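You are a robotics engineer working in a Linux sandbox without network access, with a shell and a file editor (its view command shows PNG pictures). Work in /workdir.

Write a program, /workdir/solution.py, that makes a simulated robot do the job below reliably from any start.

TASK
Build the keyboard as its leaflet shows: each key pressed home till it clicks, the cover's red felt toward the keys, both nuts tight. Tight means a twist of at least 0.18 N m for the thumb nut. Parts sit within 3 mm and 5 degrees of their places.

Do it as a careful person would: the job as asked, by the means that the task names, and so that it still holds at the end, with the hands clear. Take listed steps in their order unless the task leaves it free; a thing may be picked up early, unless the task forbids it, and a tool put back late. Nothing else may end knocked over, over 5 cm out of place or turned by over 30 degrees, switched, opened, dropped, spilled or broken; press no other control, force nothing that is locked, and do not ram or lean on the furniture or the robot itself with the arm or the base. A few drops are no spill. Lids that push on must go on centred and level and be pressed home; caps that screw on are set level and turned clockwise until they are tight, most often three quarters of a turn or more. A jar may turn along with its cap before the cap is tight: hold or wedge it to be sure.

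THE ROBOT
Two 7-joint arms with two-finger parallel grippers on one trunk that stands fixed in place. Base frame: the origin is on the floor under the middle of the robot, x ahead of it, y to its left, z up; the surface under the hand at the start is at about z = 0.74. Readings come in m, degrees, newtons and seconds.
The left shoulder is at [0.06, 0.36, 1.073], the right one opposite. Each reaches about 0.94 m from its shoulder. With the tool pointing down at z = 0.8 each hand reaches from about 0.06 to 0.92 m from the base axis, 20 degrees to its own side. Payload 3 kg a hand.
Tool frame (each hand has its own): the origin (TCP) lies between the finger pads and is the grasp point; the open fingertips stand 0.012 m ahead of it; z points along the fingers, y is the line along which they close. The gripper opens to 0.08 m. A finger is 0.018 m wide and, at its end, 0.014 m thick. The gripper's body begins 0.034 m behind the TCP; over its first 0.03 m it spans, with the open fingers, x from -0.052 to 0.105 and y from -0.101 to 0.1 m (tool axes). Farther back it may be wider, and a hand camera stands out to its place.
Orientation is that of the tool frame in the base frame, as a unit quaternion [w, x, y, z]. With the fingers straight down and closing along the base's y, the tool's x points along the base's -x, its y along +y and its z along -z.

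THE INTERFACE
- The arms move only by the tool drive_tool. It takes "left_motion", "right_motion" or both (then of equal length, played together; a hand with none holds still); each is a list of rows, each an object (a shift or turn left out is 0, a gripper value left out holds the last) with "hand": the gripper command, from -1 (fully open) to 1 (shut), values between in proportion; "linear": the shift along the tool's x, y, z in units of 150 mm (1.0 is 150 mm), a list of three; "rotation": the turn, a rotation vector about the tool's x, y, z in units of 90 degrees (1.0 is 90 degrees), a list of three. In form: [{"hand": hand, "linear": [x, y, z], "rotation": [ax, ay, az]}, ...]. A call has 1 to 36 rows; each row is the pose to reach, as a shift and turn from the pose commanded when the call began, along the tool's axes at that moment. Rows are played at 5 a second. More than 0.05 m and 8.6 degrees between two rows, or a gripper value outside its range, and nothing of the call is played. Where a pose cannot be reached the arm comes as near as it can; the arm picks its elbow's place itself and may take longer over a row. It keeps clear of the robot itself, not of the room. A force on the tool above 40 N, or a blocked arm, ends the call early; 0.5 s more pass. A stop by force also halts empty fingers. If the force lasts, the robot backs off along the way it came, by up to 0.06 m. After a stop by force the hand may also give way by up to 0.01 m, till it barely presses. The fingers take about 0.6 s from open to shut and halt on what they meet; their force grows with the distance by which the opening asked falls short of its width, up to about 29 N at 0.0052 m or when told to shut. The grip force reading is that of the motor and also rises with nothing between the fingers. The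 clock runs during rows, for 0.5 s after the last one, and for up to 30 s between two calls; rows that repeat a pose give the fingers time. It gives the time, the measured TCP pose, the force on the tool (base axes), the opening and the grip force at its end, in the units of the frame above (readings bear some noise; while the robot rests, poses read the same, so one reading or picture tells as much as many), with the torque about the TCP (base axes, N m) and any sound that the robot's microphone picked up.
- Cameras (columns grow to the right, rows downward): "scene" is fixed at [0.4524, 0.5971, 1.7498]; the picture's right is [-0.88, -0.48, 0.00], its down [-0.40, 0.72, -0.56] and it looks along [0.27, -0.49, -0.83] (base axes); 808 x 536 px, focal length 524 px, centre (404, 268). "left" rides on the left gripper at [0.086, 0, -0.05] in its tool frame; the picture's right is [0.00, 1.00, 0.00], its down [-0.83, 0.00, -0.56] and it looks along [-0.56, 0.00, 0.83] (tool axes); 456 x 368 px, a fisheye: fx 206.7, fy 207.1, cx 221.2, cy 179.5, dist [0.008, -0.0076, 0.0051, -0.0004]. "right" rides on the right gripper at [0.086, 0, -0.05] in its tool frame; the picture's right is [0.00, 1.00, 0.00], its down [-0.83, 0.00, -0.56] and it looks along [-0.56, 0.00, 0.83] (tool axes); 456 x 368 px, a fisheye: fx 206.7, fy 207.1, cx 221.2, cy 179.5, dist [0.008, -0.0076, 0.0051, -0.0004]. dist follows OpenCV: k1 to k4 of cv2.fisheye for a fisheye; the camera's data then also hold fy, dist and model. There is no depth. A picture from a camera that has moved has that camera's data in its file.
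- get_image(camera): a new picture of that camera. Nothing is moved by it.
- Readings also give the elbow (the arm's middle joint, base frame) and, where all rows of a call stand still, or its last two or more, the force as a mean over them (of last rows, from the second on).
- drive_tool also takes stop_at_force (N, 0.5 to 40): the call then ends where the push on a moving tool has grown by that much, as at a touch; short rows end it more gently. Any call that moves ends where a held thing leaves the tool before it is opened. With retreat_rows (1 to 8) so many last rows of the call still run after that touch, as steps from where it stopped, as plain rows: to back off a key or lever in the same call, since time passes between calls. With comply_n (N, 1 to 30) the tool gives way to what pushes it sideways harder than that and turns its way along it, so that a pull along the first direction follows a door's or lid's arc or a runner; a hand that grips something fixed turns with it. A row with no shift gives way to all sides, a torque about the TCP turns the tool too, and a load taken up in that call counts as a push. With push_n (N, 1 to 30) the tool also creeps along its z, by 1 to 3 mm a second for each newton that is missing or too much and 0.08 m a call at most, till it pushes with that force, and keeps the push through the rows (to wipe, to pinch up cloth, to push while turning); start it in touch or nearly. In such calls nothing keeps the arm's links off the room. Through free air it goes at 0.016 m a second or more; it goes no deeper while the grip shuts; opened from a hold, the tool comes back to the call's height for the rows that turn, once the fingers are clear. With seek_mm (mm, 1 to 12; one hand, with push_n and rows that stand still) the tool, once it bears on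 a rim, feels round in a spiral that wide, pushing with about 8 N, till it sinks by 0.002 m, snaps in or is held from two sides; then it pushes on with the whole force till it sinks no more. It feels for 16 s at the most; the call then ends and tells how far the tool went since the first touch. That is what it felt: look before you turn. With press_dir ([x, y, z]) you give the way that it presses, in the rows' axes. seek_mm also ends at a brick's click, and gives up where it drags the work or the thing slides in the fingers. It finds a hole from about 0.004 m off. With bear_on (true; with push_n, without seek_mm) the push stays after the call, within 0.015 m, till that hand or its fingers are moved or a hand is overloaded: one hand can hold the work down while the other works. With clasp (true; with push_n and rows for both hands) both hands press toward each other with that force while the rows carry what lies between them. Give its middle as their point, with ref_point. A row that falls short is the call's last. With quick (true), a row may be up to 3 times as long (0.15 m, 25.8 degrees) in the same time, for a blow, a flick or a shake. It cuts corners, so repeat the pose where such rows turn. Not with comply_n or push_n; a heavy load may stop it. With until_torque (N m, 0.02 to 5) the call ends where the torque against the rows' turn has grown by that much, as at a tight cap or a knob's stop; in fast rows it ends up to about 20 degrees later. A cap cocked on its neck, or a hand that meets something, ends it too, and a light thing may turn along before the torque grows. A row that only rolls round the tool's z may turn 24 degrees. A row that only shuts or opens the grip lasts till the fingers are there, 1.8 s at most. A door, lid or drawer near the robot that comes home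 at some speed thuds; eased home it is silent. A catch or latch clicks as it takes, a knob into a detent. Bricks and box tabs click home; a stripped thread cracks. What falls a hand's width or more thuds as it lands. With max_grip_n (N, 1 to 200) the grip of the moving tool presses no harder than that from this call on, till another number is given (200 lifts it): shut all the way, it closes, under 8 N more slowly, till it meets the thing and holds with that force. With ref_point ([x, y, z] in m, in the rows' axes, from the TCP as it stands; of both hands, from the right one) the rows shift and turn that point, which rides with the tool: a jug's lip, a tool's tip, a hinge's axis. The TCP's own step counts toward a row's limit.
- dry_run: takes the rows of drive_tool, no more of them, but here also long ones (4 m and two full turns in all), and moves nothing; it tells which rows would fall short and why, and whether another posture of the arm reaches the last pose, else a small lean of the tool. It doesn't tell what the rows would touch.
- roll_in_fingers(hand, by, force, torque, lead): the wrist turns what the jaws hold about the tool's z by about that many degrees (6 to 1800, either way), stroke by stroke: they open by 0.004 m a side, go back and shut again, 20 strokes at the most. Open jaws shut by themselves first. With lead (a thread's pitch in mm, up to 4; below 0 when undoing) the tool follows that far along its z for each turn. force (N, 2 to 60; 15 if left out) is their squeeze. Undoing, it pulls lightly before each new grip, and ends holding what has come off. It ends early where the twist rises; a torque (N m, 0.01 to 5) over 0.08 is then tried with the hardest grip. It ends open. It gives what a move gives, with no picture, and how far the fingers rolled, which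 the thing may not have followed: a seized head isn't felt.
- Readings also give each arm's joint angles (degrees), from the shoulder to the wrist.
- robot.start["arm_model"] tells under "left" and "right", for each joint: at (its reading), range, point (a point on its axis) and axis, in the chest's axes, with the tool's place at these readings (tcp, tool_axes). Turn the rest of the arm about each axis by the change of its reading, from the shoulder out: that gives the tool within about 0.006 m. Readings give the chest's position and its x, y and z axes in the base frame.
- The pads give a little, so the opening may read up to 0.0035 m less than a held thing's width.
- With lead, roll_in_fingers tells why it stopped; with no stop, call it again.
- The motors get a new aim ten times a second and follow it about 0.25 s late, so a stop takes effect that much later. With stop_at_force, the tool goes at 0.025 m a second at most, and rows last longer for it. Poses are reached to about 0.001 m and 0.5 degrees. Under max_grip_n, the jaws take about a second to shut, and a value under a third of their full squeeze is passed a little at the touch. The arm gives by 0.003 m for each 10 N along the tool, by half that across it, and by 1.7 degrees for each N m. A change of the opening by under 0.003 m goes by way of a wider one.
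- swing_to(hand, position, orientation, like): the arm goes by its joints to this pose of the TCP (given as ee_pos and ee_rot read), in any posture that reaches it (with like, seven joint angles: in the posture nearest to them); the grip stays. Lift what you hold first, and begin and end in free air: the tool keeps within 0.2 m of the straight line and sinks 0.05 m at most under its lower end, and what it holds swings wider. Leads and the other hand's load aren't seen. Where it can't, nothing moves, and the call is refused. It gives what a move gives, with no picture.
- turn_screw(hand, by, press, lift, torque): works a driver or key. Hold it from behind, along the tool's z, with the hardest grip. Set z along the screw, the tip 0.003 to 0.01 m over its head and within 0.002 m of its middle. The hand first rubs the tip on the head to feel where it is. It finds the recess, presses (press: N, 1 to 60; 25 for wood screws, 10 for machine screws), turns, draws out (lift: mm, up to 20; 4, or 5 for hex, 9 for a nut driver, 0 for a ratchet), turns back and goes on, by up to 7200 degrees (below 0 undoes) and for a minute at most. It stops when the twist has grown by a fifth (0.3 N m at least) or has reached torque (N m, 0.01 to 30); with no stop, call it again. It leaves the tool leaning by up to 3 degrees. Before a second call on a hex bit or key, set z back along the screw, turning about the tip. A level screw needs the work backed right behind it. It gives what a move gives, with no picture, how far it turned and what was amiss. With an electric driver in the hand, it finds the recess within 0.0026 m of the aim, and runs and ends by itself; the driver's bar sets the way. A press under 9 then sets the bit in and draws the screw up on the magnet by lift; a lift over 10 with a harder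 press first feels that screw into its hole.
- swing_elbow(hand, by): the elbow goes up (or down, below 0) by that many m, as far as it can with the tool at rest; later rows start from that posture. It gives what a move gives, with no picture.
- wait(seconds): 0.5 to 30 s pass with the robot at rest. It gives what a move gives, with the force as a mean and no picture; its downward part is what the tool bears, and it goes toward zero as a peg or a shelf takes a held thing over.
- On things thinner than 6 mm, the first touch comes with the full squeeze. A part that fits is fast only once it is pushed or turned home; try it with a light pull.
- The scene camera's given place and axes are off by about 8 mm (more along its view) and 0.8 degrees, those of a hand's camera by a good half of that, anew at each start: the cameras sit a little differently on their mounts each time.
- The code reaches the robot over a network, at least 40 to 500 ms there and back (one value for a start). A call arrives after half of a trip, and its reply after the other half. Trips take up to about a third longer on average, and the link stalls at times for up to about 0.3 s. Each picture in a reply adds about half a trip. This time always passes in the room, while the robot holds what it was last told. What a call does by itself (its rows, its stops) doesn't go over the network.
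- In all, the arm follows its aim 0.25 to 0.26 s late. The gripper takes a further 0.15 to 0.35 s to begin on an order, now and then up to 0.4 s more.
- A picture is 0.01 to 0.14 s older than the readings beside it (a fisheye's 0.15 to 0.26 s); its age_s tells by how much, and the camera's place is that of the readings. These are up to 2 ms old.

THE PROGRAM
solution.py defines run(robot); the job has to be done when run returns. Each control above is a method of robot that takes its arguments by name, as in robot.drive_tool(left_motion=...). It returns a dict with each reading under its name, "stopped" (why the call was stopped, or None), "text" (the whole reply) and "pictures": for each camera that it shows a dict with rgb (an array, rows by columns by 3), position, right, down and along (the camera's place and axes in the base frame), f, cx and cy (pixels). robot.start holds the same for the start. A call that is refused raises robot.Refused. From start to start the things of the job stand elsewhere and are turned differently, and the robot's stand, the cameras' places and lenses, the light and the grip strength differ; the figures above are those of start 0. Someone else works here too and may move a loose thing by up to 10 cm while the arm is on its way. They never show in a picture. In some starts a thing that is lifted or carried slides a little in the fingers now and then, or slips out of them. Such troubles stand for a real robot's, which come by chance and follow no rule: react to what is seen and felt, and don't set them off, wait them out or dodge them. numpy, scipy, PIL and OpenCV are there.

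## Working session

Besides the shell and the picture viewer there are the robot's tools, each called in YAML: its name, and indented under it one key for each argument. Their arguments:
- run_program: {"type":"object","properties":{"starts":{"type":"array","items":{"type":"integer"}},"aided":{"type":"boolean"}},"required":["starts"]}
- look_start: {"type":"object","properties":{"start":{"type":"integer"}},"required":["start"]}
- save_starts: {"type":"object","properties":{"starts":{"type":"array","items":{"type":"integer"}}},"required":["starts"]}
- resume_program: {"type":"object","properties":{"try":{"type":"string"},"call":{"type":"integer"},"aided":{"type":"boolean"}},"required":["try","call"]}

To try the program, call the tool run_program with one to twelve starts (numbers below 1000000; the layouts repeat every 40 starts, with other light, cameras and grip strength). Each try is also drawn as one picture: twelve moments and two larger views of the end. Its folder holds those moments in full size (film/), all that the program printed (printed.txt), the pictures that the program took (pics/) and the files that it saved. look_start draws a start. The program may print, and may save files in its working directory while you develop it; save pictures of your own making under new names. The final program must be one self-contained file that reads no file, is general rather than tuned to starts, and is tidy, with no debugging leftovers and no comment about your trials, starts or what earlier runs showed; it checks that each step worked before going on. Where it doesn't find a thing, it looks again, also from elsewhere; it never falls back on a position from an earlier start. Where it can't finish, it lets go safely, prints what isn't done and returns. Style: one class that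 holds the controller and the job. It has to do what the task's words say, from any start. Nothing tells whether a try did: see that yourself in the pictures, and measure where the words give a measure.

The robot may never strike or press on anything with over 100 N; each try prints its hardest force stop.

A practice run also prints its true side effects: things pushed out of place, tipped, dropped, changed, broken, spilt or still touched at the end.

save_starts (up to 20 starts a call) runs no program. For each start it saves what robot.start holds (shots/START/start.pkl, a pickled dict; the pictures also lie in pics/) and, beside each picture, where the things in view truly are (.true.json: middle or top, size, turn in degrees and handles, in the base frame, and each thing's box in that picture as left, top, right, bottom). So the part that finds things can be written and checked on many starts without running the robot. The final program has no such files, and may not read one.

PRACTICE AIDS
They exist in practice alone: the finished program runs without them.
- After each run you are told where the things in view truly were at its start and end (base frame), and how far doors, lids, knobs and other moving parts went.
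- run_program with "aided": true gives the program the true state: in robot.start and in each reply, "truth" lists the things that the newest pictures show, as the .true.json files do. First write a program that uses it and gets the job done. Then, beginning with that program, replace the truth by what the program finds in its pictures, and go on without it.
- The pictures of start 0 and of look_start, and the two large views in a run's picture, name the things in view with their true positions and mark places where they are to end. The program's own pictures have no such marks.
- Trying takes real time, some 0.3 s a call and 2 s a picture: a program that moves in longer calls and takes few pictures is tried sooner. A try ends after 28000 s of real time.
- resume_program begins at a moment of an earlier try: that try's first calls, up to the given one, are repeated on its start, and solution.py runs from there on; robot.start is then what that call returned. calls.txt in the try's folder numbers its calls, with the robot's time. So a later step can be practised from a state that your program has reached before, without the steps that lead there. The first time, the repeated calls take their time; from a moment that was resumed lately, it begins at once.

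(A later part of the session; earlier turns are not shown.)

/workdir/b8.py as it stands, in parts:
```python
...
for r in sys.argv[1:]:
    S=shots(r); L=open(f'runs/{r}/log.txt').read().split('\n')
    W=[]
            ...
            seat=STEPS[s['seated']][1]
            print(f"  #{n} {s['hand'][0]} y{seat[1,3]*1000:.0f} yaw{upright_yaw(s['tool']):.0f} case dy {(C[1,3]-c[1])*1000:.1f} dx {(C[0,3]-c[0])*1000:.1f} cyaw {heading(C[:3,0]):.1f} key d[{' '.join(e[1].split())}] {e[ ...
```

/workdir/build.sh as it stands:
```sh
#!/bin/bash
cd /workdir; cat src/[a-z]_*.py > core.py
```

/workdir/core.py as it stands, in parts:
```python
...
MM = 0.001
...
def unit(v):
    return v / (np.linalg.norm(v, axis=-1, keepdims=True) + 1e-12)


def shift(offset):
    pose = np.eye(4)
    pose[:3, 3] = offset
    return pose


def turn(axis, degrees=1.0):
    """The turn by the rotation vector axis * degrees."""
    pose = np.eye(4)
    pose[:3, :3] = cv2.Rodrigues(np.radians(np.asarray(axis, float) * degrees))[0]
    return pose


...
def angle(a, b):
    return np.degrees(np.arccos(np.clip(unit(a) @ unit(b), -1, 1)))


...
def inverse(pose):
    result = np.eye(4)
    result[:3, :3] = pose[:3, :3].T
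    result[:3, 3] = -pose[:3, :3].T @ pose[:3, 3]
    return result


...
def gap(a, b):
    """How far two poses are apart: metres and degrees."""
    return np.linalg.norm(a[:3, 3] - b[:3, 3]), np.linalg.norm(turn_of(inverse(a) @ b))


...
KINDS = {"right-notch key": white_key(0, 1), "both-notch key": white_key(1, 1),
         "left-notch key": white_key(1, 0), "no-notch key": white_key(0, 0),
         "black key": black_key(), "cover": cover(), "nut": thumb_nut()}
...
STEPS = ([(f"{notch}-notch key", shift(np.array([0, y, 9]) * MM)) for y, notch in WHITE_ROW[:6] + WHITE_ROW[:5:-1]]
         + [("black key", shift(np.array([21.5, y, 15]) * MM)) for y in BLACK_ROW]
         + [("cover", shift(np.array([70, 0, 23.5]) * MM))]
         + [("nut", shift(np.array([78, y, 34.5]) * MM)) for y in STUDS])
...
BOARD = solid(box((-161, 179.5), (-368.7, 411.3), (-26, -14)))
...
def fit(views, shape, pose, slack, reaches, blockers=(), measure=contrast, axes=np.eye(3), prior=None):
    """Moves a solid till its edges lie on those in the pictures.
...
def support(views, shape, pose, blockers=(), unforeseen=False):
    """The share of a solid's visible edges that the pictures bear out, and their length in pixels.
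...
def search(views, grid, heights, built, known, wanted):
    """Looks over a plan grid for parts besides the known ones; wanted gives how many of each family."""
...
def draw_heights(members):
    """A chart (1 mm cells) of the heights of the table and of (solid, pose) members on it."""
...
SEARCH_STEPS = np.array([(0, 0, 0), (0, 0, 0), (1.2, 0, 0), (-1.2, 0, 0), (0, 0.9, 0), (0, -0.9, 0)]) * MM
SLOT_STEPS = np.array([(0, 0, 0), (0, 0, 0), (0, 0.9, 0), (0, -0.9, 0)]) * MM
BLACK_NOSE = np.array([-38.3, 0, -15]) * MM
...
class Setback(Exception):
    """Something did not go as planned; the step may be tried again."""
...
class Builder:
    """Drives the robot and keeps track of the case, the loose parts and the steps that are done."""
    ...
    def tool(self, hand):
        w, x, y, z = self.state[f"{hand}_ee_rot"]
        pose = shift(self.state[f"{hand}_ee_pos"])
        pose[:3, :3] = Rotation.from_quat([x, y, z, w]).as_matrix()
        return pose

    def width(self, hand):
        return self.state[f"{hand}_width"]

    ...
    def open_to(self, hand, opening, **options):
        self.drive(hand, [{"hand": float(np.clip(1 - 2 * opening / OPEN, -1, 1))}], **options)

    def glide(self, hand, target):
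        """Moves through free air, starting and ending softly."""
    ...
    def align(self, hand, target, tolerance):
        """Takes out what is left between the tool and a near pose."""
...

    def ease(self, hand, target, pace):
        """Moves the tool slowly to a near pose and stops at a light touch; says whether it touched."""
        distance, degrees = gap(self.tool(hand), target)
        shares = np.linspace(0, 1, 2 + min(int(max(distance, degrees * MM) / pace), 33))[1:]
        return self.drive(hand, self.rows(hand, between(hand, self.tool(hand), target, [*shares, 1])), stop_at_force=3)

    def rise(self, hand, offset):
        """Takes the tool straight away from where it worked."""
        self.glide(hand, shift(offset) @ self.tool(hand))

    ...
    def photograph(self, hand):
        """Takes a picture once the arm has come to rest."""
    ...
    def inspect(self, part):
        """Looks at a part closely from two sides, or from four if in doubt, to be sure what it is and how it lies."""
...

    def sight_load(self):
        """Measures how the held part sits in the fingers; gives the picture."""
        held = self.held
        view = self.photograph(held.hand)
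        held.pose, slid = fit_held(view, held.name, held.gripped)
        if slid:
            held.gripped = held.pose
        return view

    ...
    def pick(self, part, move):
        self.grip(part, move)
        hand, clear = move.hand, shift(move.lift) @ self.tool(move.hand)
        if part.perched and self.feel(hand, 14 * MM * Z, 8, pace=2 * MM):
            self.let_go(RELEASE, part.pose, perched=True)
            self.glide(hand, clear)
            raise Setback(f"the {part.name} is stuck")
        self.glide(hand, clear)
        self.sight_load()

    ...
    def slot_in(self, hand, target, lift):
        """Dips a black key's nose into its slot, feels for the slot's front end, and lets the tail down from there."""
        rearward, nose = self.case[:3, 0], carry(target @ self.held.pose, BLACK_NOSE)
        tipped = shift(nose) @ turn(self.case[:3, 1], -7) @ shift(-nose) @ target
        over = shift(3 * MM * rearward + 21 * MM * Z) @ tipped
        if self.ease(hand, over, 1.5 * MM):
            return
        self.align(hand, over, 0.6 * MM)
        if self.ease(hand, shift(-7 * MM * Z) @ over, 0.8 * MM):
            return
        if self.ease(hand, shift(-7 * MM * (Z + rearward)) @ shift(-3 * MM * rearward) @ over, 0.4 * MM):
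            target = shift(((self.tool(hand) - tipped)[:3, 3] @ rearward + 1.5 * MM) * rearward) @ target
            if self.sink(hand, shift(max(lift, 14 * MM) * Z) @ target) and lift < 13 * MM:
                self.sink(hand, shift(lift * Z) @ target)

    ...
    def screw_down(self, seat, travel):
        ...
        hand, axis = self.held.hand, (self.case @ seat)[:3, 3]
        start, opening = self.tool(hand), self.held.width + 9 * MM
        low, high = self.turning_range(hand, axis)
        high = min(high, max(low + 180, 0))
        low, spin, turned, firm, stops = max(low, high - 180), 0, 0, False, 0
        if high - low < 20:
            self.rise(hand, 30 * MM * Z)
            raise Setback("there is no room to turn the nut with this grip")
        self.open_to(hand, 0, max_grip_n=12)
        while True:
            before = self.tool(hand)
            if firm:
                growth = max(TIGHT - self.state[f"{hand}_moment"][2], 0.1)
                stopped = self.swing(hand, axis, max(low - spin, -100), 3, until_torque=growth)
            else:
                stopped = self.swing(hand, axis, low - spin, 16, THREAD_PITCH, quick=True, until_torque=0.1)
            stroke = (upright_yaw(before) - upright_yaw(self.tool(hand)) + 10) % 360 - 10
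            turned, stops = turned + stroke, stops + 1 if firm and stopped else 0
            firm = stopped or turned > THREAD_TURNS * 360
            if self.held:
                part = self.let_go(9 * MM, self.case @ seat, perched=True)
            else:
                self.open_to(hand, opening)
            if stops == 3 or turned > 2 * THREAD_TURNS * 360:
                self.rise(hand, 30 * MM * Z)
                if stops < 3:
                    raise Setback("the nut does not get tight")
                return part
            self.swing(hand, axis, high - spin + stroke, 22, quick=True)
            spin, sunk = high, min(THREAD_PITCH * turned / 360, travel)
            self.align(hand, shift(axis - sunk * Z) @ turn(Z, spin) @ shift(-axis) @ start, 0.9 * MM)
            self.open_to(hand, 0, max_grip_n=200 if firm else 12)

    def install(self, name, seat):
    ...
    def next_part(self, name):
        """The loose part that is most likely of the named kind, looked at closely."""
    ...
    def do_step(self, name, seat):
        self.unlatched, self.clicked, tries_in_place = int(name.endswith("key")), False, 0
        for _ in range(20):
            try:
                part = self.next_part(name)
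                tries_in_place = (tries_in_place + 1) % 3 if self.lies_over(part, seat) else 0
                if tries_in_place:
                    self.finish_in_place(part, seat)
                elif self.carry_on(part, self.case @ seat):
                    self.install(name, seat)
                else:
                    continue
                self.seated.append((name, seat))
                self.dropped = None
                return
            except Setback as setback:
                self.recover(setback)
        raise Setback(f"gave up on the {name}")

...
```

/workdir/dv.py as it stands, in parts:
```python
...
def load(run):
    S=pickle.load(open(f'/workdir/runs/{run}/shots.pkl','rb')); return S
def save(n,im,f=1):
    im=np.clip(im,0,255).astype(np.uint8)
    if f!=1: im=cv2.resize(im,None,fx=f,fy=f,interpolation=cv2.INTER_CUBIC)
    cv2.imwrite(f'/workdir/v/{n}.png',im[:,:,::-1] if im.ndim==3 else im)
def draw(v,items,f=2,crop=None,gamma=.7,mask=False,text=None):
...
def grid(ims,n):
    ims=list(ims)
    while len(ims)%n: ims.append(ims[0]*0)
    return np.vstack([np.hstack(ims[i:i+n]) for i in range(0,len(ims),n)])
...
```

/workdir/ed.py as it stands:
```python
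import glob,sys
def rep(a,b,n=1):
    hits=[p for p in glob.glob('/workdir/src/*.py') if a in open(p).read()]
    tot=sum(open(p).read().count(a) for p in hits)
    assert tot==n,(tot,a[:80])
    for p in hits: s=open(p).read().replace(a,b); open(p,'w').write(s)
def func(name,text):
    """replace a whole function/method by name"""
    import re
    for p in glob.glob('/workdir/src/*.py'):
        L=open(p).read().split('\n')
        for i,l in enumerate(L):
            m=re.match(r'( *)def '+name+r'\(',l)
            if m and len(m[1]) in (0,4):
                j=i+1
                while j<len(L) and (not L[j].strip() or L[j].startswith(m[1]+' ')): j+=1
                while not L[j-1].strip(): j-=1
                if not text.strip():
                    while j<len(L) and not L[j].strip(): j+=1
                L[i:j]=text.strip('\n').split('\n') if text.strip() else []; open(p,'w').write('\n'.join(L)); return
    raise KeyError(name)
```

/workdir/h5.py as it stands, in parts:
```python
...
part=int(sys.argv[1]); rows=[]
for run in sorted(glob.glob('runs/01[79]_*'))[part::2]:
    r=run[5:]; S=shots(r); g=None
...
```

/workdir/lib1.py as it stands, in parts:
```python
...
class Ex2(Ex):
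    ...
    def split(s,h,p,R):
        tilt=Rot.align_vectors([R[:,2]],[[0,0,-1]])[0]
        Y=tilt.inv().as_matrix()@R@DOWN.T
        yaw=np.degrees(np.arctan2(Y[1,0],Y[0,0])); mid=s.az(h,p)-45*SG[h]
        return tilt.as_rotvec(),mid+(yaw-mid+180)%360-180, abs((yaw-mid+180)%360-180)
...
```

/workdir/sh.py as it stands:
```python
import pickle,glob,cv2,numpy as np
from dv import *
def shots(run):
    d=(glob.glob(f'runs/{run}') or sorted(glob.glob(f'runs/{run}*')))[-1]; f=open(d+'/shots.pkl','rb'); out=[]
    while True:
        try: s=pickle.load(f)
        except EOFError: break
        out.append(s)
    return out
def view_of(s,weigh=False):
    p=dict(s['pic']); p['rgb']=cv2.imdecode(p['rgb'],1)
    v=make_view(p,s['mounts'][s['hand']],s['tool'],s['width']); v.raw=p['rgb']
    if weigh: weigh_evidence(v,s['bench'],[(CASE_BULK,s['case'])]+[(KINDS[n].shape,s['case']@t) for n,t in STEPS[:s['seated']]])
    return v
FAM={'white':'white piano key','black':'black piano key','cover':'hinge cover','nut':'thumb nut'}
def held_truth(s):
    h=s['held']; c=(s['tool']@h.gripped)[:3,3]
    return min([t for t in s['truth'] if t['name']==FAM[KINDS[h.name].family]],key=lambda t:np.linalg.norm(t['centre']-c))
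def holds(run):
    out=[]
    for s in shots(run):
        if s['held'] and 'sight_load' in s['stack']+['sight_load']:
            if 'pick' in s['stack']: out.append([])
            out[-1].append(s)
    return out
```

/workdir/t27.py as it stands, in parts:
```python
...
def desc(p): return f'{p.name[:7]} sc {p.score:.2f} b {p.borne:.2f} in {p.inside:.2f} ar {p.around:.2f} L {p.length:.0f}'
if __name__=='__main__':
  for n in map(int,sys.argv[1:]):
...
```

```bash
cd /workdir; export OMP_NUM_THREADS=1 OPENBLAS_NUM_THREADS=1; rm -rf src_bak3; cp -r src src_bak3; cat > e1.py <<'E'
from ed import *
func('fit_held','''
def fit_held(view, name, held, just_taken, firmness):
    """Where a gripped part sits in the tool frame, and whether it slid or swung between the pads.

    A key that was just taken may be off in any direction, most of all along its length; else a part can only
    have sunk. firmness is how much better the picture must bear out a new pose than the old one.
    """
    shape, axes, before = KINDS[name].shape, view.tool[:3, :3], view.tool @ held
    full_length, found = support([view], shape, before)[1], []

    def fitted(change, slack):
        pose = fit([view], shape, view.tool @ change @ held, slack, (5, 4, 3, 2, 1.5), axes=axes)
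        borne, length = support([view], shape, pose)
        return borne * min(length / full_length, 1.3) ** 0.5, pose

    for aside in (0, 1, -1):
        worth, pose = fitted(shift(aside * MM * Y), (1.5, 0.5, 0.4, 0.5, 0.6, 0.3))
        found.append((worth + firmness - 0.02 * abs(aside), pose))
    down, along = unit(-axes[2] * [1, 0, 1]), held[:3, 0] * [1, 0, 1] if abs(held[1, 0]) < 0.5 else X
    slides, anywhere = [distance * down for distance in (0, 4, 8, 12)], just_taken and name.endswith("key")
    if anywhere:
        slides += [-distance * down for distance in (4, 8, 12)]
        slides += [way * distance * along for distance in (3, 7, 12, 17) for way in (1, -1)]
    for slide, swing in itertools.product(slides, (0, 6, -6)):
        worth, pose = fitted(shift(slide * MM) @ turn(Y, swing), (3, 0.5, 2, 0.5, 3, 0.4))
        x, y, z = (pose - before)[:3, 3] / MM
        found.append((worth - np.hypot(x, y) / (400 if anywhere else 50) - abs(z) / 100 - gap(pose, before)[1] / 250, pose))
    pose = max(found, key=lambda each: each[0])[1]
    return inverse(view.tool) @ pose, bool(np.greater(gap(pose, before), (2 * MM, 2)).any())
''')
func('sight_load','''
    def sight_load(self, just_taken=False):
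        """Measures how the held part sits in the fingers; gives the picture."""
        held = self.held
        view, narrower, firmness = self.photograph(held.hand), held.width - self.width(held.hand), 0.15
        if held.name == "black key" and held.width < 13 * MM and narrower > 0.45 * MM:
            # Its sides taper toward the top, so the opening tells how far it has sunk.
            held.gripped = shift(-5 * narrower * view.tool[2, :3]) @ held.gripped
            held.width, firmness = held.width - narrower, 0
        held.pose, slid = fit_held(view, held.name, held.gripped, just_taken, firmness)
        if slid:
            held.gripped = held.pose
        return view
''')
rep('''        self.glide(hand, clear)
        self.sight_load()
''','''        self.glide(hand, clear)
        self.sight_load(just_taken=True)
''')
rep('''SLOT_STEPS = np.array([(0, 0, 0), (0, 0, 0), (0, 0.9, 0), (0, -0.9, 0)]) * MM''','''SLOT_STEPS = np.array([(0, -0.5, 0), (0, -0.5, 0), (0, 0.6, 0), (0, -1.6, 0)]) * MM''')
rep('''    def ease(self, hand, target, pace):''','''    def ease(self, hand, target, pace, force=3):''')
rep('''[*shares, 1])), stop_at_force=3)''','''[*shares, 1])), stop_at_force=force)''')
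rep('''        self.align(hand, over, 0.6 * MM)
        if self.ease(hand, shift(-7 * MM * Z) @ over, 0.8 * MM):
            return
        if self.ease(hand, shift(-7 * MM * (Z + rearward)) @ shift(-3 * MM * rearward) @ over, 0.4 * MM):
            target = shift(((self.tool(hand) - tipped)[:3, 3] @ rearward + 1.5 * MM) * rearward) @ target
''','''        for aside in np.outer((0, -0.8, 0.8), MM * self.case[:3, 1]):
            self.align(hand, shift(aside) @ over, 0.6 * MM)
            self.ease(hand, shift(aside - 7 * MM * Z) @ over, 0.55 * MM, force=2)
            if over[2, 3] - self.tool(hand)[2, 3] > 5.3 * MM:
                break
        else:
            return
        if self.ease(hand, shift(aside - 7 * MM * Z - 10 * MM * rearward) @ over, 0.4 * MM):
            target = shift(aside + ((self.tool(hand) - tipped)[:3, 3] @ rearward + 1.5 * MM) * rearward) @ target
''')
rep('''        self.open_to(hand, 0, max_grip_n=12)
        while True:
            before = self.tool(hand)
''','''        while True:
            self.open_to(hand, 0, max_grip_n=200 if firm else 12)
            if abs(self.width(hand) - 24.5 * MM) > 3.5 * MM:
                self.open_to(hand, opening)
                self.rise(hand, 30 * MM * Z)
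                raise Setback("the nut is not on its stud")
            before = self.tool(hand)
''')
rep('''            self.swing(hand, axis, high - spin + stroke, 22, quick=True)
''','''            if self.swing(hand, axis, high - spin + stroke, 22, quick=True):
                raise Setback("the fingers met something beside the nut")
''')
rep(''' @ shift(-axis) @ start, 0.9 * MM)
            self.open_to(hand, 0, max_grip_n=200 if firm else 12)
''',''' @ shift(-axis) @ start, 0.9 * MM)
''')
rep('''        for _ in range(20):
            try:
                part = self.next_part(name)''','''        for _ in range(30):
            try:
                part = self.next_part(name)''')
E
python e1.py; ./build.sh; for r in 0 2 8 9 35; do ./lg 019_start$r 0 99999 a | grep -A70 "screw_down" | grep max_grip | sed -E 's/.* w ([0-9.]+) .*/\1/' | tr '\n' ' '; echo; done; ./lg 019_start4 1360 1420 a | cut -c1-150 | head -50
```

```text
23.7 24.1 24.2 23.8 24.2 24.0 24.3 23.8 24.1 25.2 23.8 23.9 23.9 25.1 26.1 25.6 25.5 25.7 25.4 25.6 25.3 23.7 23.6 25.4 25.7 23.6 23.8 
25.0 24.8 23.8 23.8 23.7 23.8 23.7 24.1 24.2 24.1 23.9 24.0 23.9 24.4 23.3 24.1 24.5 24.9 24.2 24.0 23.8 23.8 24.0 23.6 24.0 24.1 23.6 24.1 23.7 
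23.8 25.7 25.6 23.8 24.0 25.3 25.5 25.5 25.6 24.8 25.5 23.7 24.9 25.4 25.4 24.5 25.4 23.9 25.6 23.7 25.8 23.7 25.7 25.4 25.5 
23.9 24.5 23.8 25.2 23.8 23.7 23.8 23.9 23.9 24.2 23.8 23.9 23.8 23.8 23.3 24.0 23.8 23.8 24.0 23.6 23.8 23.8 23.9 23.7 23.6 23.9 23.8 23.8 23.5 
24.8 25.0 25.0 24.7 24.9 24.5 24.8 25.0 25.1 24.6 25.0 24.6 25.2 24.5 25.4 23.7 25.6 23.6 25.2 24.0 25.5 24.2 25.3 24.5 25.6 24.0 25.4 
 2232.6 #1360 picture
 2232.6 #1360 fit_held 0.56 [0.1 0 0.1 0 0 0] | d [-1 0.1 -1] yaw 3 tilt 0/3
 2232.6 #1360 lower_in [78 -70.5 34.5 0 0 0]
 2235.2 #1361  r 5 q [756.1 -350.7 837.1] yaw 4 lean 31 F [0.4, -0.6, -0.4] M 0.04 w 25.1 j5 13 
 2238.1 #1362  r 12 q [687.2 -94 839.1] yaw 105 lean 32 F [-0.5, 0.7, -0.3] M 0.01 w 25.1 j5 -2 
 2239.7 #1363  r 5 q [736.4 -94.5 835.3] yaw 105 lean 31 F [0.2, 0.3, -0.6] M 0.02 w 25.1 j5 -3 
 2240.8 #1365 picture
 2240.8 #1365 fit_held SLID 0.43 [-7.9 0 0.5 0 6.2 0] | d [2.6 -8.5 -0.4] yaw 3 tilt 6/2
 2240.8 #1365 sight_seat = None [0.9 1.9 0.1 0 0.1 0] 
 2243.8 #1366  r 5 q [736.7 -87.5 837.8] yaw 105 lean 38 F [1.3, 0.0, 0.3] M 0.0 w 25.1 j5 0 
 2244.8 #1368 picture
 2244.8 #1368 fit_held 0.34 [0 0 0 0 0 0] | d [2.6 -9.1 -1.3] yaw 3 tilt 0/7
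 2244.8 #1368 sight_seat = None [0.8 1.7 0.1 0 0.1 -0.1] 
 2248.5 #1369  r 8 sf [737.4 -86.8 827.3] yaw 105 lean 38 F [-1.0, -0.4, 0.0] M 0.0 w 25.1 j5 -0 
 2249.5 #1370  r 2 [] [737.1 -86.7 826.3] yaw 105 lean 38 F [0.3, 1.1, -1.3] M 0.02 w 25.1 j5 -0 
 2250.4 #1371  r 2 [] [736.5 -87.4 827.4] yaw 105 lean 37 F [-0.9, 0.4, 0.1] M -0.01 w 25.1 j5 -0 
 2251.4 #1372  r 2 [] [736.6 -87.5 826.2] yaw 105 lean 37 F [0.3, -0.2, 0.5] M 0.01 w 25.1 j5 -0 
 2254.6 #1373  r 19 sf [736 -87 820.3] yaw 105 lean 37 F [-0.3, 0.1, 0.7] M -0.01 w 25.0 j5 -1 STOP row 13 (right hand): force
 2256.0 #1374  r 11 sf [736 -87 820.3] yaw 105 lean 37 F [0.1, -0.3, 0.1] M -0.01 w 25.0 j5 -1 STOP row 4 (right hand): force
 2257.6 #1375  r 5 q [736.3 -87.5 835.7] yaw 105 lean 37 F [-0.4, 0.0, 1.3] M 0.0 w 25.0 j5 -0 
 2259.2 #1376  r 5 q [737.2 -87.3 837.2] yaw 104 lean 37 F [0.9, -0.5, -1.1] M -0.03 w 25.0 j5 0 
 2260.2 #1378 picture
 2260.2 #1378 fit_held 0.42 [-0.1 0 -0.1 0 0 0] | d [2.2 -9.1 -1.1] yaw 3 tilt 0/5
 2260.2 #1378 sight_seat = None [0.8 1.9 0.1 0 0.1 -0.1] 
 2263.9 #1379  r 8 sf [736.3 -86.3 826.7] yaw 104 lean 37 F [0.5, -0.3, -0.2] M 0.0 w 25.0 j5 -0 
 2264.9 #1380  r 2 [] [736.9 -87.1 826.5] yaw 104 lean 37 F [0.9, -0.5, 0.5] M 0.0 w 25.0 j5 -0 
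 2268.3 #1381  r 20 sf [736.2 -87.3 819.8] yaw 104 lean 37 F [0.3, -0.6, 1.0] M 0.0 w 25.0 j5 -0 STOP row 14 (right hand): force
 2269.7 #1382  r 10 sf [736.2 -87.4 819.5] yaw 104 lean 37 F [-0.6, -0.1, -0.5] M -0.01 w 25.0 j5 -0 STOP row 5 (right hand): force
 2269.7 #1382 lower_in = 0.0068 cpu 5
 2269.7 #1382 screw_down [78 -70.5 34.5 0 0 0] 0.0068
 2269.7 #1382 turning_range = [-150, 30] 
 2271.2 #1383  r 1 ['max_grip_n'] [736.2 -87.4 819.5] yaw 104 lean 37 F [0.1, -0.7, -0.1] M -0.03 w 25.2 j5 -0 
 2274.0 #1384  r 11 ['quick', 'until_torque'] [739.4 -93.3 819.3] yaw -45 lean 38 F [0.0, 0.2, -0.1] M 0.02 w 23.3 j5 42 
 2275.5 #1385  r 1 [] [739.4 -93.4 819.3] yaw -45 lean 38 F [0.1, -0.6, -0.1] M -0.04 w 34.4 j5 42 
 2278.6 #1386  r 10 q [736.9 -88.3 819.2] yaw 134 lean 38 F [1.0, -1.0, 0.1] M 0.0 w 34.4 j5 -18 
 2279.5 #1387  r 2 [] [734.5 -88.3 819.3] yaw 134 lean 38 F [0.4, -1.0, 0.2] M 0.03 w 34.4 j5 -18 
 2281.5 #1388  r 1 ['max_grip_n'] [734.1 -88 818.9] yaw 134 lean 38 F [0.3, 0.3, -0.7] M 0.04 w 0.2 j5 -18 
 2284.7 #1389  r 13 ['quick', 'until_torque'] [740 -92.9 819.8] yaw -45 lean 38 F [-0.2, 0.2, 0.2] M 0.04 w 0.2 j5 36 
 2285.9 #1390  r 1 [] [740 -93.1 819.8] yaw -45 lean 38 F [0.4, 0.6, 1.0] M 0.01 w 34.0 j5 36 
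 2289.0 #1391  r 10 q [736.4 -88.8 819.6] yaw 134 lean 38 F [0.5, -0.3, 0.1] M 0.01 w 34.0 j5 -20 
 2290.0 #1392  r 2 [] [733.9 -88.4 818.7] yaw 135 lean 37 F [-0.3, 1.1, 0.4] M -0.01 w 34.0 j5 -21 
 2292.2 #1393  r 1 ['max_grip_n'] [733.9 -88.6 818.6] yaw 135 lean 37 F [0.5, -0.4, -0.1] M 0.03 w 0.0 j5 -21 
 2295.4 #1394  r 13 ['quick', 'until_torque'] [741 -93 819.2] yaw -46 lean 37 F [0.7, 0.6, 0.7] M 0.02 w 0.0 j5 33 
 2296.5 #1395  r 1 [] [740.8 -92.8 818.3] yaw -45 lean 37 F [-1.0, -0.1, -0.3] M -0.02 w 34.2 j5 33 
 2300.2 #1396  r 10 q [735 -90 817.9] yaw 135 lean 37 F [-0.9, 0.9, 0.3] M -0.01 w 34.2 j5 -22 
 2301.9 #1397  r 2 [] [735.6 -88.2 817.9] yaw 135 lean 38 F [-0.7, -0.4, 0.5] M -0.01 w 34.2 j5 -22 
 2302.9 #1398  r 2 [] [734.1 -88 818.8] yaw 134 lean 37 F [-0.4, 0.5, 0.5] M 0.03 w 34.2 j5 -22 
 2303.8 #1399  r 2 [] [735.1 -88.5 817.9] yaw 135 lean 38 F [0.2, -0.9, 0.3] M -0.04 w 34.2 j5 -22 
 2305.8 #1400  r 1 ['max_grip_n'] [735 -88.4 817.8] yaw 135 lean 38 F [-0.7, 1.2, -0.5] M -0.01 w 0.0 j5 -22 
 2309.0 #1401  r 13 ['quick', 'until_torque'] [740.3 -93.5 818.6] yaw -45 lean 38 F [1.6, -1.3, 1.4] M -0.01 w 0.0 j5 34 
```

```bash
cd /workdir; export OMP_NUM_THREADS=1 OPENBLAS_NUM_THREADS=1; python - <<'E'
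from ed import *
rep('''            if abs(self.width(hand) - 24.5 * MM) > 3.5 * MM:''','''            if not self.held and abs(self.width(hand) - 24.5 * MM) > 3.5 * MM:''')
E
./build.sh
cat > ih.py <<'E'
"""replay of inspect calls"""
from sh import *
import re
def cases(r):
    S=shots(r); L=open(f'runs/{r}/log.txt').read().split('\n'); out=[]
    for i,l in enumerate(L):
        m=re.search(r'#(\d+) +inspect <(.*?) \[(.*?)\]',l)
        if not m: continue
        n0=int(m[1]); j=i+1
        while j<len(L) and not re.search(r'inspect = |SETBACK in inspect|CRASH',L[j]): j+=1
        if j==len(L): continue
        n1=int(re.search(r'#(\d+)',L[j])[1]); V=[s for s in S if n0<s['n']<=n1]
        if V: out.append(dict(r=r,n=n0,name=m[2],pos=np.array(m[3].split(),float),V=V,res=L[j]))
    return out
def builder(s):
    b=Builder(Record(start={},Refused=Exception)); b.case=b.anchor=s['case']; b.bench=s['bench']; b.ground=draw_heights([(BOARD,b.bench)])
    b.seated=list(STEPS[:s['seated']]); b.loose=[Record(**vars(q),rivals={},views=[]) for q in s['loose']]; b.dropped=s['dropped']; return b
def truth_err(name,pose,T):
    c=[t for t in T if t['name']==FAM[KINDS[name].family]]
    if not c: return 99,99,99
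    t=min(c,key=lambda t:np.linalg.norm(t['centre']-pose[:3,3])); tl=angle(pose[:3,2],Z)
    return np.linalg.norm(t['centre']-pose[:3,3])*1000,abs(tl-t['tilt']),t
def replay(c):
    b=builder(c['V'][0]); part=min(b.loose,key=lambda q:np.linalg.norm(q.pose[:3,3]*1000-c['pos'][:3])); V=[view_of(s) for s in c['V']]; it=iter(V)
    b.look=lambda *a,**k:next(it,None); b.check_neighbours=lambda *a:None; T=sum([s['truth'] or [] for s in c['V']],[]); prior=part.pose
    t0=time.process_time()
    try: b.inspect(part); e=truth_err(part.name,part.pose,T); return dict(r=c['r'],n=c['n'],name=part.name,pose=part.pose,e=e[0],dt=e[1],b=part.borne,sc=part.score,ld=getattr(part,'lead',0),ins=part.inside,ar=part.around,per=part.perched,cpu=time.process_time()-t0,nv=len(V))
    except Setback: return dict(r=c['r'],n=c['n'],name=part.name,pose=None,e=truth_err(part.name,prior,T)[0],cpu=time.process_time()-t0,nv=len(V))
def show(x): return f"{x['r'][1:3]}_{x['r'][9:]}#{x['n']} {x['name'][:5]} v{x['nv']} "+(f"LOST near {x['e']:.0f}" if x['pose'] is None else f"e {x['e']:.1f}/{x['dt']:.0f} b {x['b']:.2f} in {x['ins']:.2f}/{x['ar']:.2f} ld {x['ld']:.2f} {'P' if x['per'] else ''}")
if __name__=='__main__':
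    tag,k=sys.argv[1],int(sys.argv[2]); fams=sys.argv[3].split(','); out=[]
    for run in sorted(glob.glob('runs/01[79]_*')+glob.glob('runs/02*'))[k::2]:
        for c in cases(run[5:]):
            if KINDS[c['name']].family in fams: out.append(replay(c))
        pickle.dump(out,open(f'ih_{tag}_{k}.pkl','wb'))
E
(time python ih.py a 0 white,black,nut,cover) 2>&1 | tail -4 & (time python ih.py a 1 white,black,nut,cover) 2>&1 | tail -4; wait
```

```text
Still running in the background as job /tmp/bash_jobs.1000/0145c6c987bc (pid 8539).
```

```bash
cd /workdir; export OMP_NUM_THREADS=1 OPENBLAS_NUM_THREADS=1; cat /tmp/bash_jobs.1000/0145c6c987bc/stdout; cat > ih2.py <<'E'
from ih import *
R=sum([pickle.load(open(f'ih_{sys.argv[1]}_{k}.pkl','rb')) for k in (0,1)],[])
print(len(R),sorted({x['r'] for x in R}),'cpu',np.mean([x['cpu'] for x in R]))
for x in R:
    if x['pose'] is None or x['e']>3.2 or (x['dt']>6 and 'nut' not in x['name']): print(show(x))
E
python ih2.py a
```

```text
235 ['017_start0', '017_start1', '017_start11', '017_start18', '017_start28', '017_start6', '017_start9'] cpu 7.670818922953191
17_0#80 cover v2 LOST near 469
17_0#90 black v4 LOST near 108
17_0#156 cover v4 LOST near 372
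17_0#337 left- v2 e 3.5/88 b 0.63 in 0.76/0.01 ld 0.05 
17_0#358 left- v4 e 3.9/89 b 0.59 in 0.81/0.08 ld 0.03 
17_0#387 both- v4 e 3.0/89 b 0.59 in 0.86/0.06 ld 0.04 
17_0#405 left- v2 e 6.2/0 b 0.62 in 0.80/0.08 ld 0.05 
17_0#575 left- v4 e 3.7/90 b 0.54 in 0.86/0.06 ld 0.00 
17_0#796 left- v2 LOST near 9
17_0#1134 black v4 LOST near 15
17_0#1156 black v2 LOST near 102
17_0#1170 black v2 LOST near 97
17_0#1185 black v4 e 10.2/20 b 0.33 in 0.84/0.54 ld 0.05 
17_0#1230 black v4 e 8.1/13 b 0.35 in 0.91/0.52 ld 0.05 
17_0#1361 black v2 e 99.6/180 b 0.31 in 0.35/0.05 ld 0.01 
17_0#1375 black v2 e 9.0/11 b 0.31 in 0.91/0.54 ld 0.03 
17_0#1388 black v4 e 8.0/14 b 0.32 in 0.90/0.51 ld 0.01 
17_0#1409 black v2 e 9.0/14 b 0.34 in 0.92/0.44 ld 0.03 
17_0#1421 black v4 e 12.5/0 b 0.34 in 0.79/0.52 ld 0.01 
17_0#1515 black v2 LOST near 10
17_0#1528 black v2 LOST near 103
17_0#1542 black v4 e 20.1/0 b 0.32 in 0.83/0.43 ld 0.02 
17_11#80 left- v4 e 2.8/87 b 0.73 in 0.95/0.12 ld 0.03 
17_11#109 left- v2 e 2.6/82 b 0.62 in 0.96/0.05 ld 0.00 
17_11#564 both- v4 LOST near 4
17_11#734 no-no v4 LOST near 55
17_11#1053 black v4 e 96.8/90 b 0.37 in 0.20/0.03 ld 0.00 
17_11#1072 black v4 e 97.7/90 b 0.34 in 0.20/0.03 ld 0.01 
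17_11#1088 black v4 e 97.1/90 b 0.32 in 0.18/0.03 ld 0.00 
17_11#1114 black v4 e 53.0/76 b 0.39 in 0.00/0.01 ld 0.00 P
17_11#1135 black v4 e 50.8/91 b 0.34 in 0.00/0.00 ld 0.00 P
17_11#1158 black v4 e 62.4/83 b 0.33 in 0.00/0.03 ld 0.00 P
17_11#1186 black v4 e 46.8/94 b 0.37 in 0.00/0.00 ld 0.00 P
17_11#1211 black v4 e 65.8/92 b 0.32 in 0.00/0.00 ld 0.00 P
17_11#1231 black v4 e 97.2/90 b 0.32 in 0.21/0.04 ld 0.00 
17_11#1251 black v4 e 53.2/10 b 0.47 in 0.00/0.00 ld 0.00 P
17_11#1281 black v4 e 43.2/87 b 0.61 in 0.00/0.00 ld 0.00 P
17_18#130 black v2 LOST near 324
17_28#80 black v2 LOST near 537
17_28#89 nut v2 LOST near 3
17_28#148 nut v2 LOST near 214
17_28#616 black v2 LOST near 107
17_28#632 black v2 LOST near 105
17_28#1497 nut v2 LOST near 338
17_28#1510 nut v4 LOST near 332
17_28#1589 nut v2 LOST near 371
17_28#1601 nut v2 LOST near 396
17_6#193 left- v2 e 4.7/86 b 0.65 in 0.81/0.04 ld 0.05 
17_6#440 right v4 e 4.5/0 b 0.39 in 0.82/0.08 ld 0.00 
17_9#130 right v4 e 6.8/0 b 0.59 in 0.82/0.11 ld 0.05 
17_9#219 right v4 e 4.3/20 b 0.47 in 0.80/0.00 ld 0.00 P
17_9#256 right v2 LOST near 7
17_9#276 no-no v2 LOST near 70
```

```bash
cd /workdir; kill -- -$(cat /tmp/bash_jobs.1000/0145c6c987bc/pid); cat > ih3.py <<'E'
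import re,glob,sys,numpy as np
for run in sys.argv[1:]:
  for d in sorted(glob.glob(f'runs/{run}*')):
    L=open(d+'/log.txt').read().split('\n'); o=[]; n=0
    for l in L:
        m=re.search(r'#(\d+) +inspect <(.*?) \[(.*?)\]',l)
        if m: n0=m[1]; n+=1; prior=l
        m=re.search(r'inspect = None <(.*?) \[.*?(PERCHED )?sc (\S+) b (\S+) in (\S+) ar (\S+) ld (\S+).*\| d \[(.*?)\] yaw (\S+) tilt (\d+)/(\S+?)>',l)
        if m:
            e=np.linalg.norm(np.array(m[8].split(),float)); dt=abs(float(m[10])-float(m[11]))
            if e>3.2 or (dt>6 and m[1]!='nut'): o.append(f"#{n0} {m[1][:5]} e{e:.0f}/{dt:.0f} b{m[4]} i{m[5]}/{m[6]} ld{m[7]}{' P' if m[2] else ''}")
        if 'SETBACK in inspect' in l and 'no longer' in l:
            q=re.search(r'\| d \[(.*?)\]',prior); o.append(f"#{n0} {l.split('the ')[1][:5]} LOST {np.linalg.norm(np.array(q[1].split(),float)) if q else -1:.0f}")
    print(d[5:],n,'; '.join(o))
E
python ih3.py 019
```

```text
019_start0 37 #80 cover LOST 472; #91 black e108/68 b0.31 i0.20/0.04 ld0.01; #306 left- e6/0 b0.61 i0.77/0.09 ld0.05; #324 left- e6/0 b0.61 i0.79/0.11 ld0.05; #398 left- e3/92 b0.58 i0.88/0.05 ld0.02; #1220 black LOST 361; #1234 black LOST 543; #1242 black LOST 548
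019_start10 78 #80 cover LOST 341; #552 left- e8/0 b0.68 i0.79/0.07 ld0.05; #565 left- e9/0 b0.67 i0.84/0.08 ld0.03; #585 left- e9/0 b0.67 i0.79/0.08 ld0.05; #597 left- e9/0 b0.66 i0.79/0.07 ld0.05; #610 left- e9/0 b0.68 i0.84/0.07 ld0.04; #630 left- e9/0 b0.67 i0.80/0.08 ld0.05; #642 left- e9/0 b0.67 i0.79/0.07 ld0.05; #655 left- e9/0 b0.67 i0.79/0.08 ld0.05; #667 left- e9/0 b0.66 i0.79/0.07 ld0.05; #679 left- e10/0 b0.65 i0.78/0.07 ld0.05; #692 left- e10/0 b0.65 i0.79/0.07 ld0.05; #705 left- e9/0 b0.66 i0.78/0.07 ld0.05; #718 left- e10/0 b0.67 i0.79/0.07 ld0.05; #730 left- e10/0 b0.66 i0.79/0.07 ld0.07; #743 left- e11/0 b0.64 i0.77/0.07 ld0.05; #756 left- e12/0 b0.63 i0.77/0.07 ld0.07; #770 left- e14/0 b0.66 i0.78/0.07 ld0.05; #1288 black e15/0 b0.30 i0.89/0.42 ld0.03; #1364 black e14/180 b0.37 i0.71/0.34 ld0.03; #1390 black LOST 19; #1412 black e4/24 b0.31 i0.84/0.34 ld0.05; #1441 black LOST 31; #1461 black e8/35 b0.31 i0.91/0.45 ld0.02; #1578 black LOST 198; #1599 black LOST 91
019_start18 25 
019_start2 38 #197 black LOST 57; #1058 black LOST 6; #1079 black e6/22 b0.35 i0.88/0.04 ld0.07; #1107 black LOST 32; #1132 black LOST 3; #1214 black LOST 10; #1228 black LOST 13; #1240 black LOST 12; #1260 black LOST 13; #1280 black LOST 13; #1300 black LOST 12; #1320 black e12/3 b0.31 i0.81/0.03 ld0.05
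019_start35 32 #223 right e4/90 b0.59 i0.91/0.09 ld0.02; #299 no-no e3/73 b0.49 i0.76/0.01 ld0.03; #888 black e6/13 b0.32 i0.89/0.10 ld0.05; #952 black e5/20 b0.38 i0.94/0.01 ld0.06
019_start4 32 #80 nut i LOST 487; #138 nut i LOST 161; #538 nut i LOST 535; #550 nut i LOST 564
019_start8 31 #80 cover LOST 571; #97 black LOST 413; #154 black LOST 14; #174 black LOST 247; #229 black e220/90 b0.31 i0.42/0.12 ld0.04; #249 black LOST 114; #899 black LOST 194; #913 black LOST 314
019_start9 29 #130 right e6/0 b0.60 i0.82/0.10 ld0.05
```

```bash
cd /workdir; export OMP_NUM_THREADS=1 OPENBLAS_NUM_THREADS=1; cat > ih4.py <<'E'
from ih import *
ims=[]
for a in sys.argv[1:]:
    r,n=a.split('#'); r=r.replace('_','_start'); c=[c for c in cases(r) if c['n']==int(n)][0]; x=replay(c); print(show(x))
    pose=x['pose'] if x['pose'] is not None else shift(c['pos'][:3]*MM)@turn(c['pos'][3:])
    t=truth_err(x['name'],pose,sum([s['truth'] for s in c['V']],[]))[2]; print('  ',pv(pose),'truth',t['centre'],t['yaw'],t['tilt'],t.get('size'))
    row=[draw(view_of(s),[(KINDS[x['name']].shape,pose)],f=2,crop=(np.array(t['centre']),95),gamma=.55,text=a) for s in c['V'][:4]]
    ims+=row+[row[0]*0]*(4-len(row))
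save('a',grid(ims,4))
E
python ih4.py 019_0#306 019_9#130 019_10#565
```

```text
19_0#306 left- v2 e 6.3/0 b 0.61 in 0.77/0.09 ld 0.05 
   [ 823.43 -158.02  760.9    -0.01    0.01   79.6 ] truth [0.829, -0.161, 0.761] 169.0 0 [0.022, 0.12, 0.018]
19_9#130 right v4 e 6.4/0 b 0.60 in 0.82/0.10 ld 0.05 
   [595.06 283.39 761.1    0.06   0.02 177.18] truth [0.595, 0.277, 0.761] -93.0 0 [0.022, 0.12, 0.018]
19_10#565 left- v4 e 8.9/0 b 0.67 in 0.84/0.08 ld 0.03 
   [808.94 227.12 761.33  -0.02  -0.02  -3.14] truth [0.8, 0.227, 0.761] -93.0 0 [0.022, 0.12, 0.018]
```

View /workdir/v/a.png

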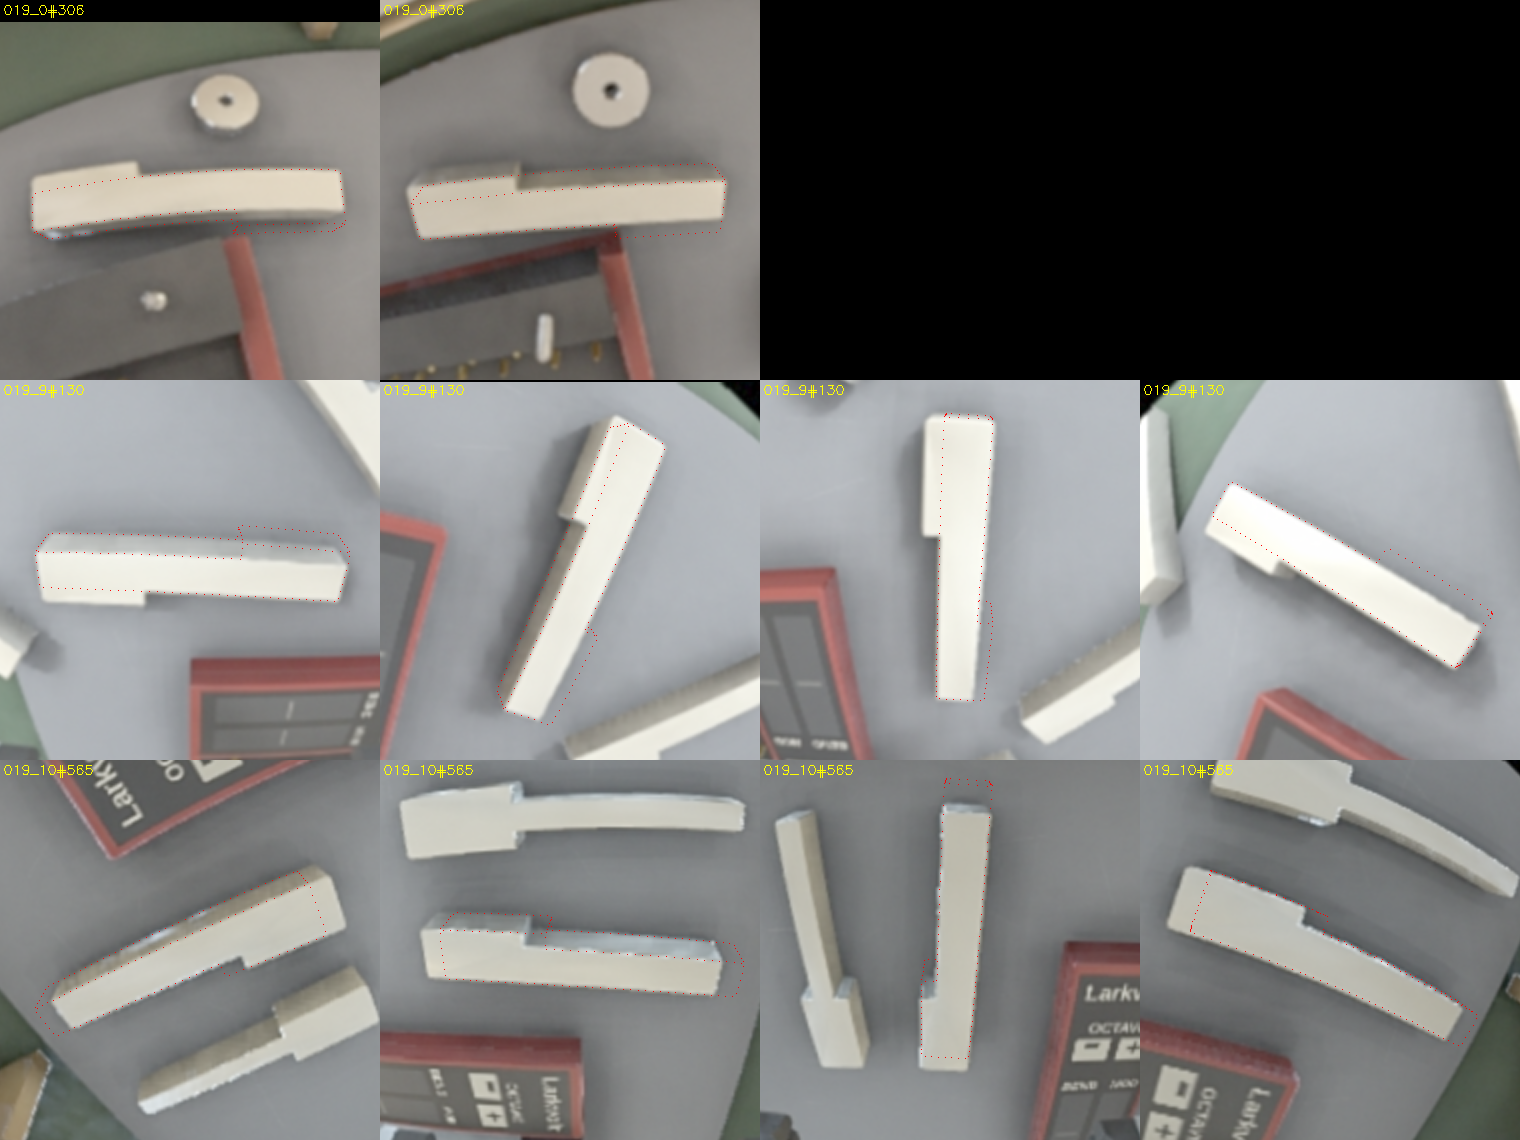

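```bash
cd /workdir; export OMP_NUM_THREADS=1 OPENBLAS_NUM_THREADS=1; cat > ih5.py <<'E'
import re,glob,sys,numpy as np
A={}
for d in sorted(glob.glob(f'runs/019*')):
    for l in open(d+'/log.txt'):
        m=re.search(r'(inspect = None|found) <(.*?) \[.*?(PERCHED )?sc (\S+) b (\S+) in (\S+) ar (\S+) ld (\S+).*\| d \[(.*?)\] yaw (\S+) tilt (\d+)/(\S+?)>',l)
        if m:
            e=np.linalg.norm(np.array(m[9].split(),float)); fam=m[2] if m[2] in('nut','cover','black key') else 'white'
            A.setdefault((m[1][:5],fam,'ok' if e<3.2 else 'off' if e<25 else 'phantom'),[]).append((float(m[5]),float(m[6])-float(m[7])))
for k in sorted(A): a=np.array(A[k]); print(k,len(a),'b',np.quantile(a[:,0],[0,.05,.25,.5,1]).round(2),'in-ar',np.quantile(a[:,1],[0,.05,.25,.5,1]).round(2))
E
python ih5.py; python ih4.py 019_2#1058 019_2#1228 019_10#1288 019_10#1461
```

```text
('found', 'black key', 'off') 47 b [0.3  0.3  0.33 0.35 0.56] in-ar [0.3  0.43 0.52 0.62 0.98]
('found', 'black key', 'ok') 106 b [0.3  0.37 0.44 0.5  0.67] in-ar [0.18 0.19 0.61 0.71 0.97]
('found', 'black key', 'phantom') 18 b [0.3  0.3  0.36 0.38 0.65] in-ar [0.16 0.16 0.23 0.3  0.55]
('found', 'cover', 'ok') 12 b [0.43 0.44 0.52 0.62 0.76] in-ar [0.25 0.38 0.53 0.61 0.9 ]
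('found', 'cover', 'phantom') 5 b [0.3  0.3  0.31 0.32 0.49] in-ar [0.17 0.18 0.23 0.36 0.52]
('found', 'nut', 'off') 1 b [0.83 0.83 0.83 0.83 0.83] in-ar [0.89 0.89 0.89 0.89 0.89]
('found', 'nut', 'ok') 17 b [0.58 0.59 0.82 0.84 0.87] in-ar [0.66 0.66 0.74 0.78 0.92]
('found', 'nut', 'phantom') 8 b [0.31 0.32 0.35 0.4  0.49] in-ar [0.25 0.27 0.34 0.36 0.7 ]
('found', 'white', 'off') 6 b [0.49 0.51 0.57 0.6  0.66] in-ar [0.7  0.7  0.7  0.72 0.78]
('found', 'white', 'ok') 68 b [0.41 0.57 0.75 0.79 0.88] in-ar [0.56 0.66 0.74 0.84 0.98]
('inspe', 'black key', 'off') 8 b [0.3  0.3  0.31 0.32 0.38] in-ar [0.37 0.4  0.47 0.64 0.93]
('inspe', 'black key', 'ok') 111 b [0.3  0.39 0.47 0.54 0.72] in-ar [0.18 0.22 0.54 0.67 0.98]
('inspe', 'black key', 'phantom') 2 b [0.31 0.31 0.31 0.31 0.31] in-ar [0.16 0.17 0.2  0.23 0.3 ]
('inspe', 'cover', 'ok') 8 b [0.51 0.52 0.6  0.64 0.79] in-ar [0.47 0.47 0.53 0.6  0.78]
('inspe', 'nut', 'ok') 21 b [0.57 0.58 0.72 0.78 0.87] in-ar [0.   0.59 0.68 0.72 0.9 ]
('inspe', 'white', 'off') 22 b [0.58 0.59 0.63 0.66 0.68] in-ar [0.68 0.68 0.71 0.72 0.83]
('inspe', 'white', 'ok') 98 b [0.49 0.65 0.78 0.81 0.87] in-ar [0.54 0.74 0.81 0.86 0.99]
19_2#1058 black v4 e 5.9/26 b 0.30 in 0.89/0.08 ld 0.06 
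   [ 726.72 -504.59  751.27    0.95 -149.78   94.19] truth [0.728, -0.507, 0.746] -93.0 90 [0.012, 0.077, 0.03]
19_2#1228 black v2 LOST near 13
   [ 694.6 -496.8  755.8 -178.8    1.    -0.5] truth [0.695, -0.505, 0.746] -90.0 90 [0.012, 0.077, 0.03]
19_10#1288 black v4 e 14.6/0 b 0.30 in 0.89/0.42 ld 0.03 
   [880.8  -47.73 766.97  -0.     0.01  97.16] truth [0.884, -0.062, 0.767] -177.0 0 [0.012, 0.077, 0.03]
19_10#1461 black v4 e 8.3/35 b 0.31 in 0.91/0.45 ld 0.02 
   [842.96 -76.15 757.82  69.52 -68.87 -68.89] truth [0.842, -0.075, 0.766] 180.0 55 [0.012, 0.077, 0.03]
```

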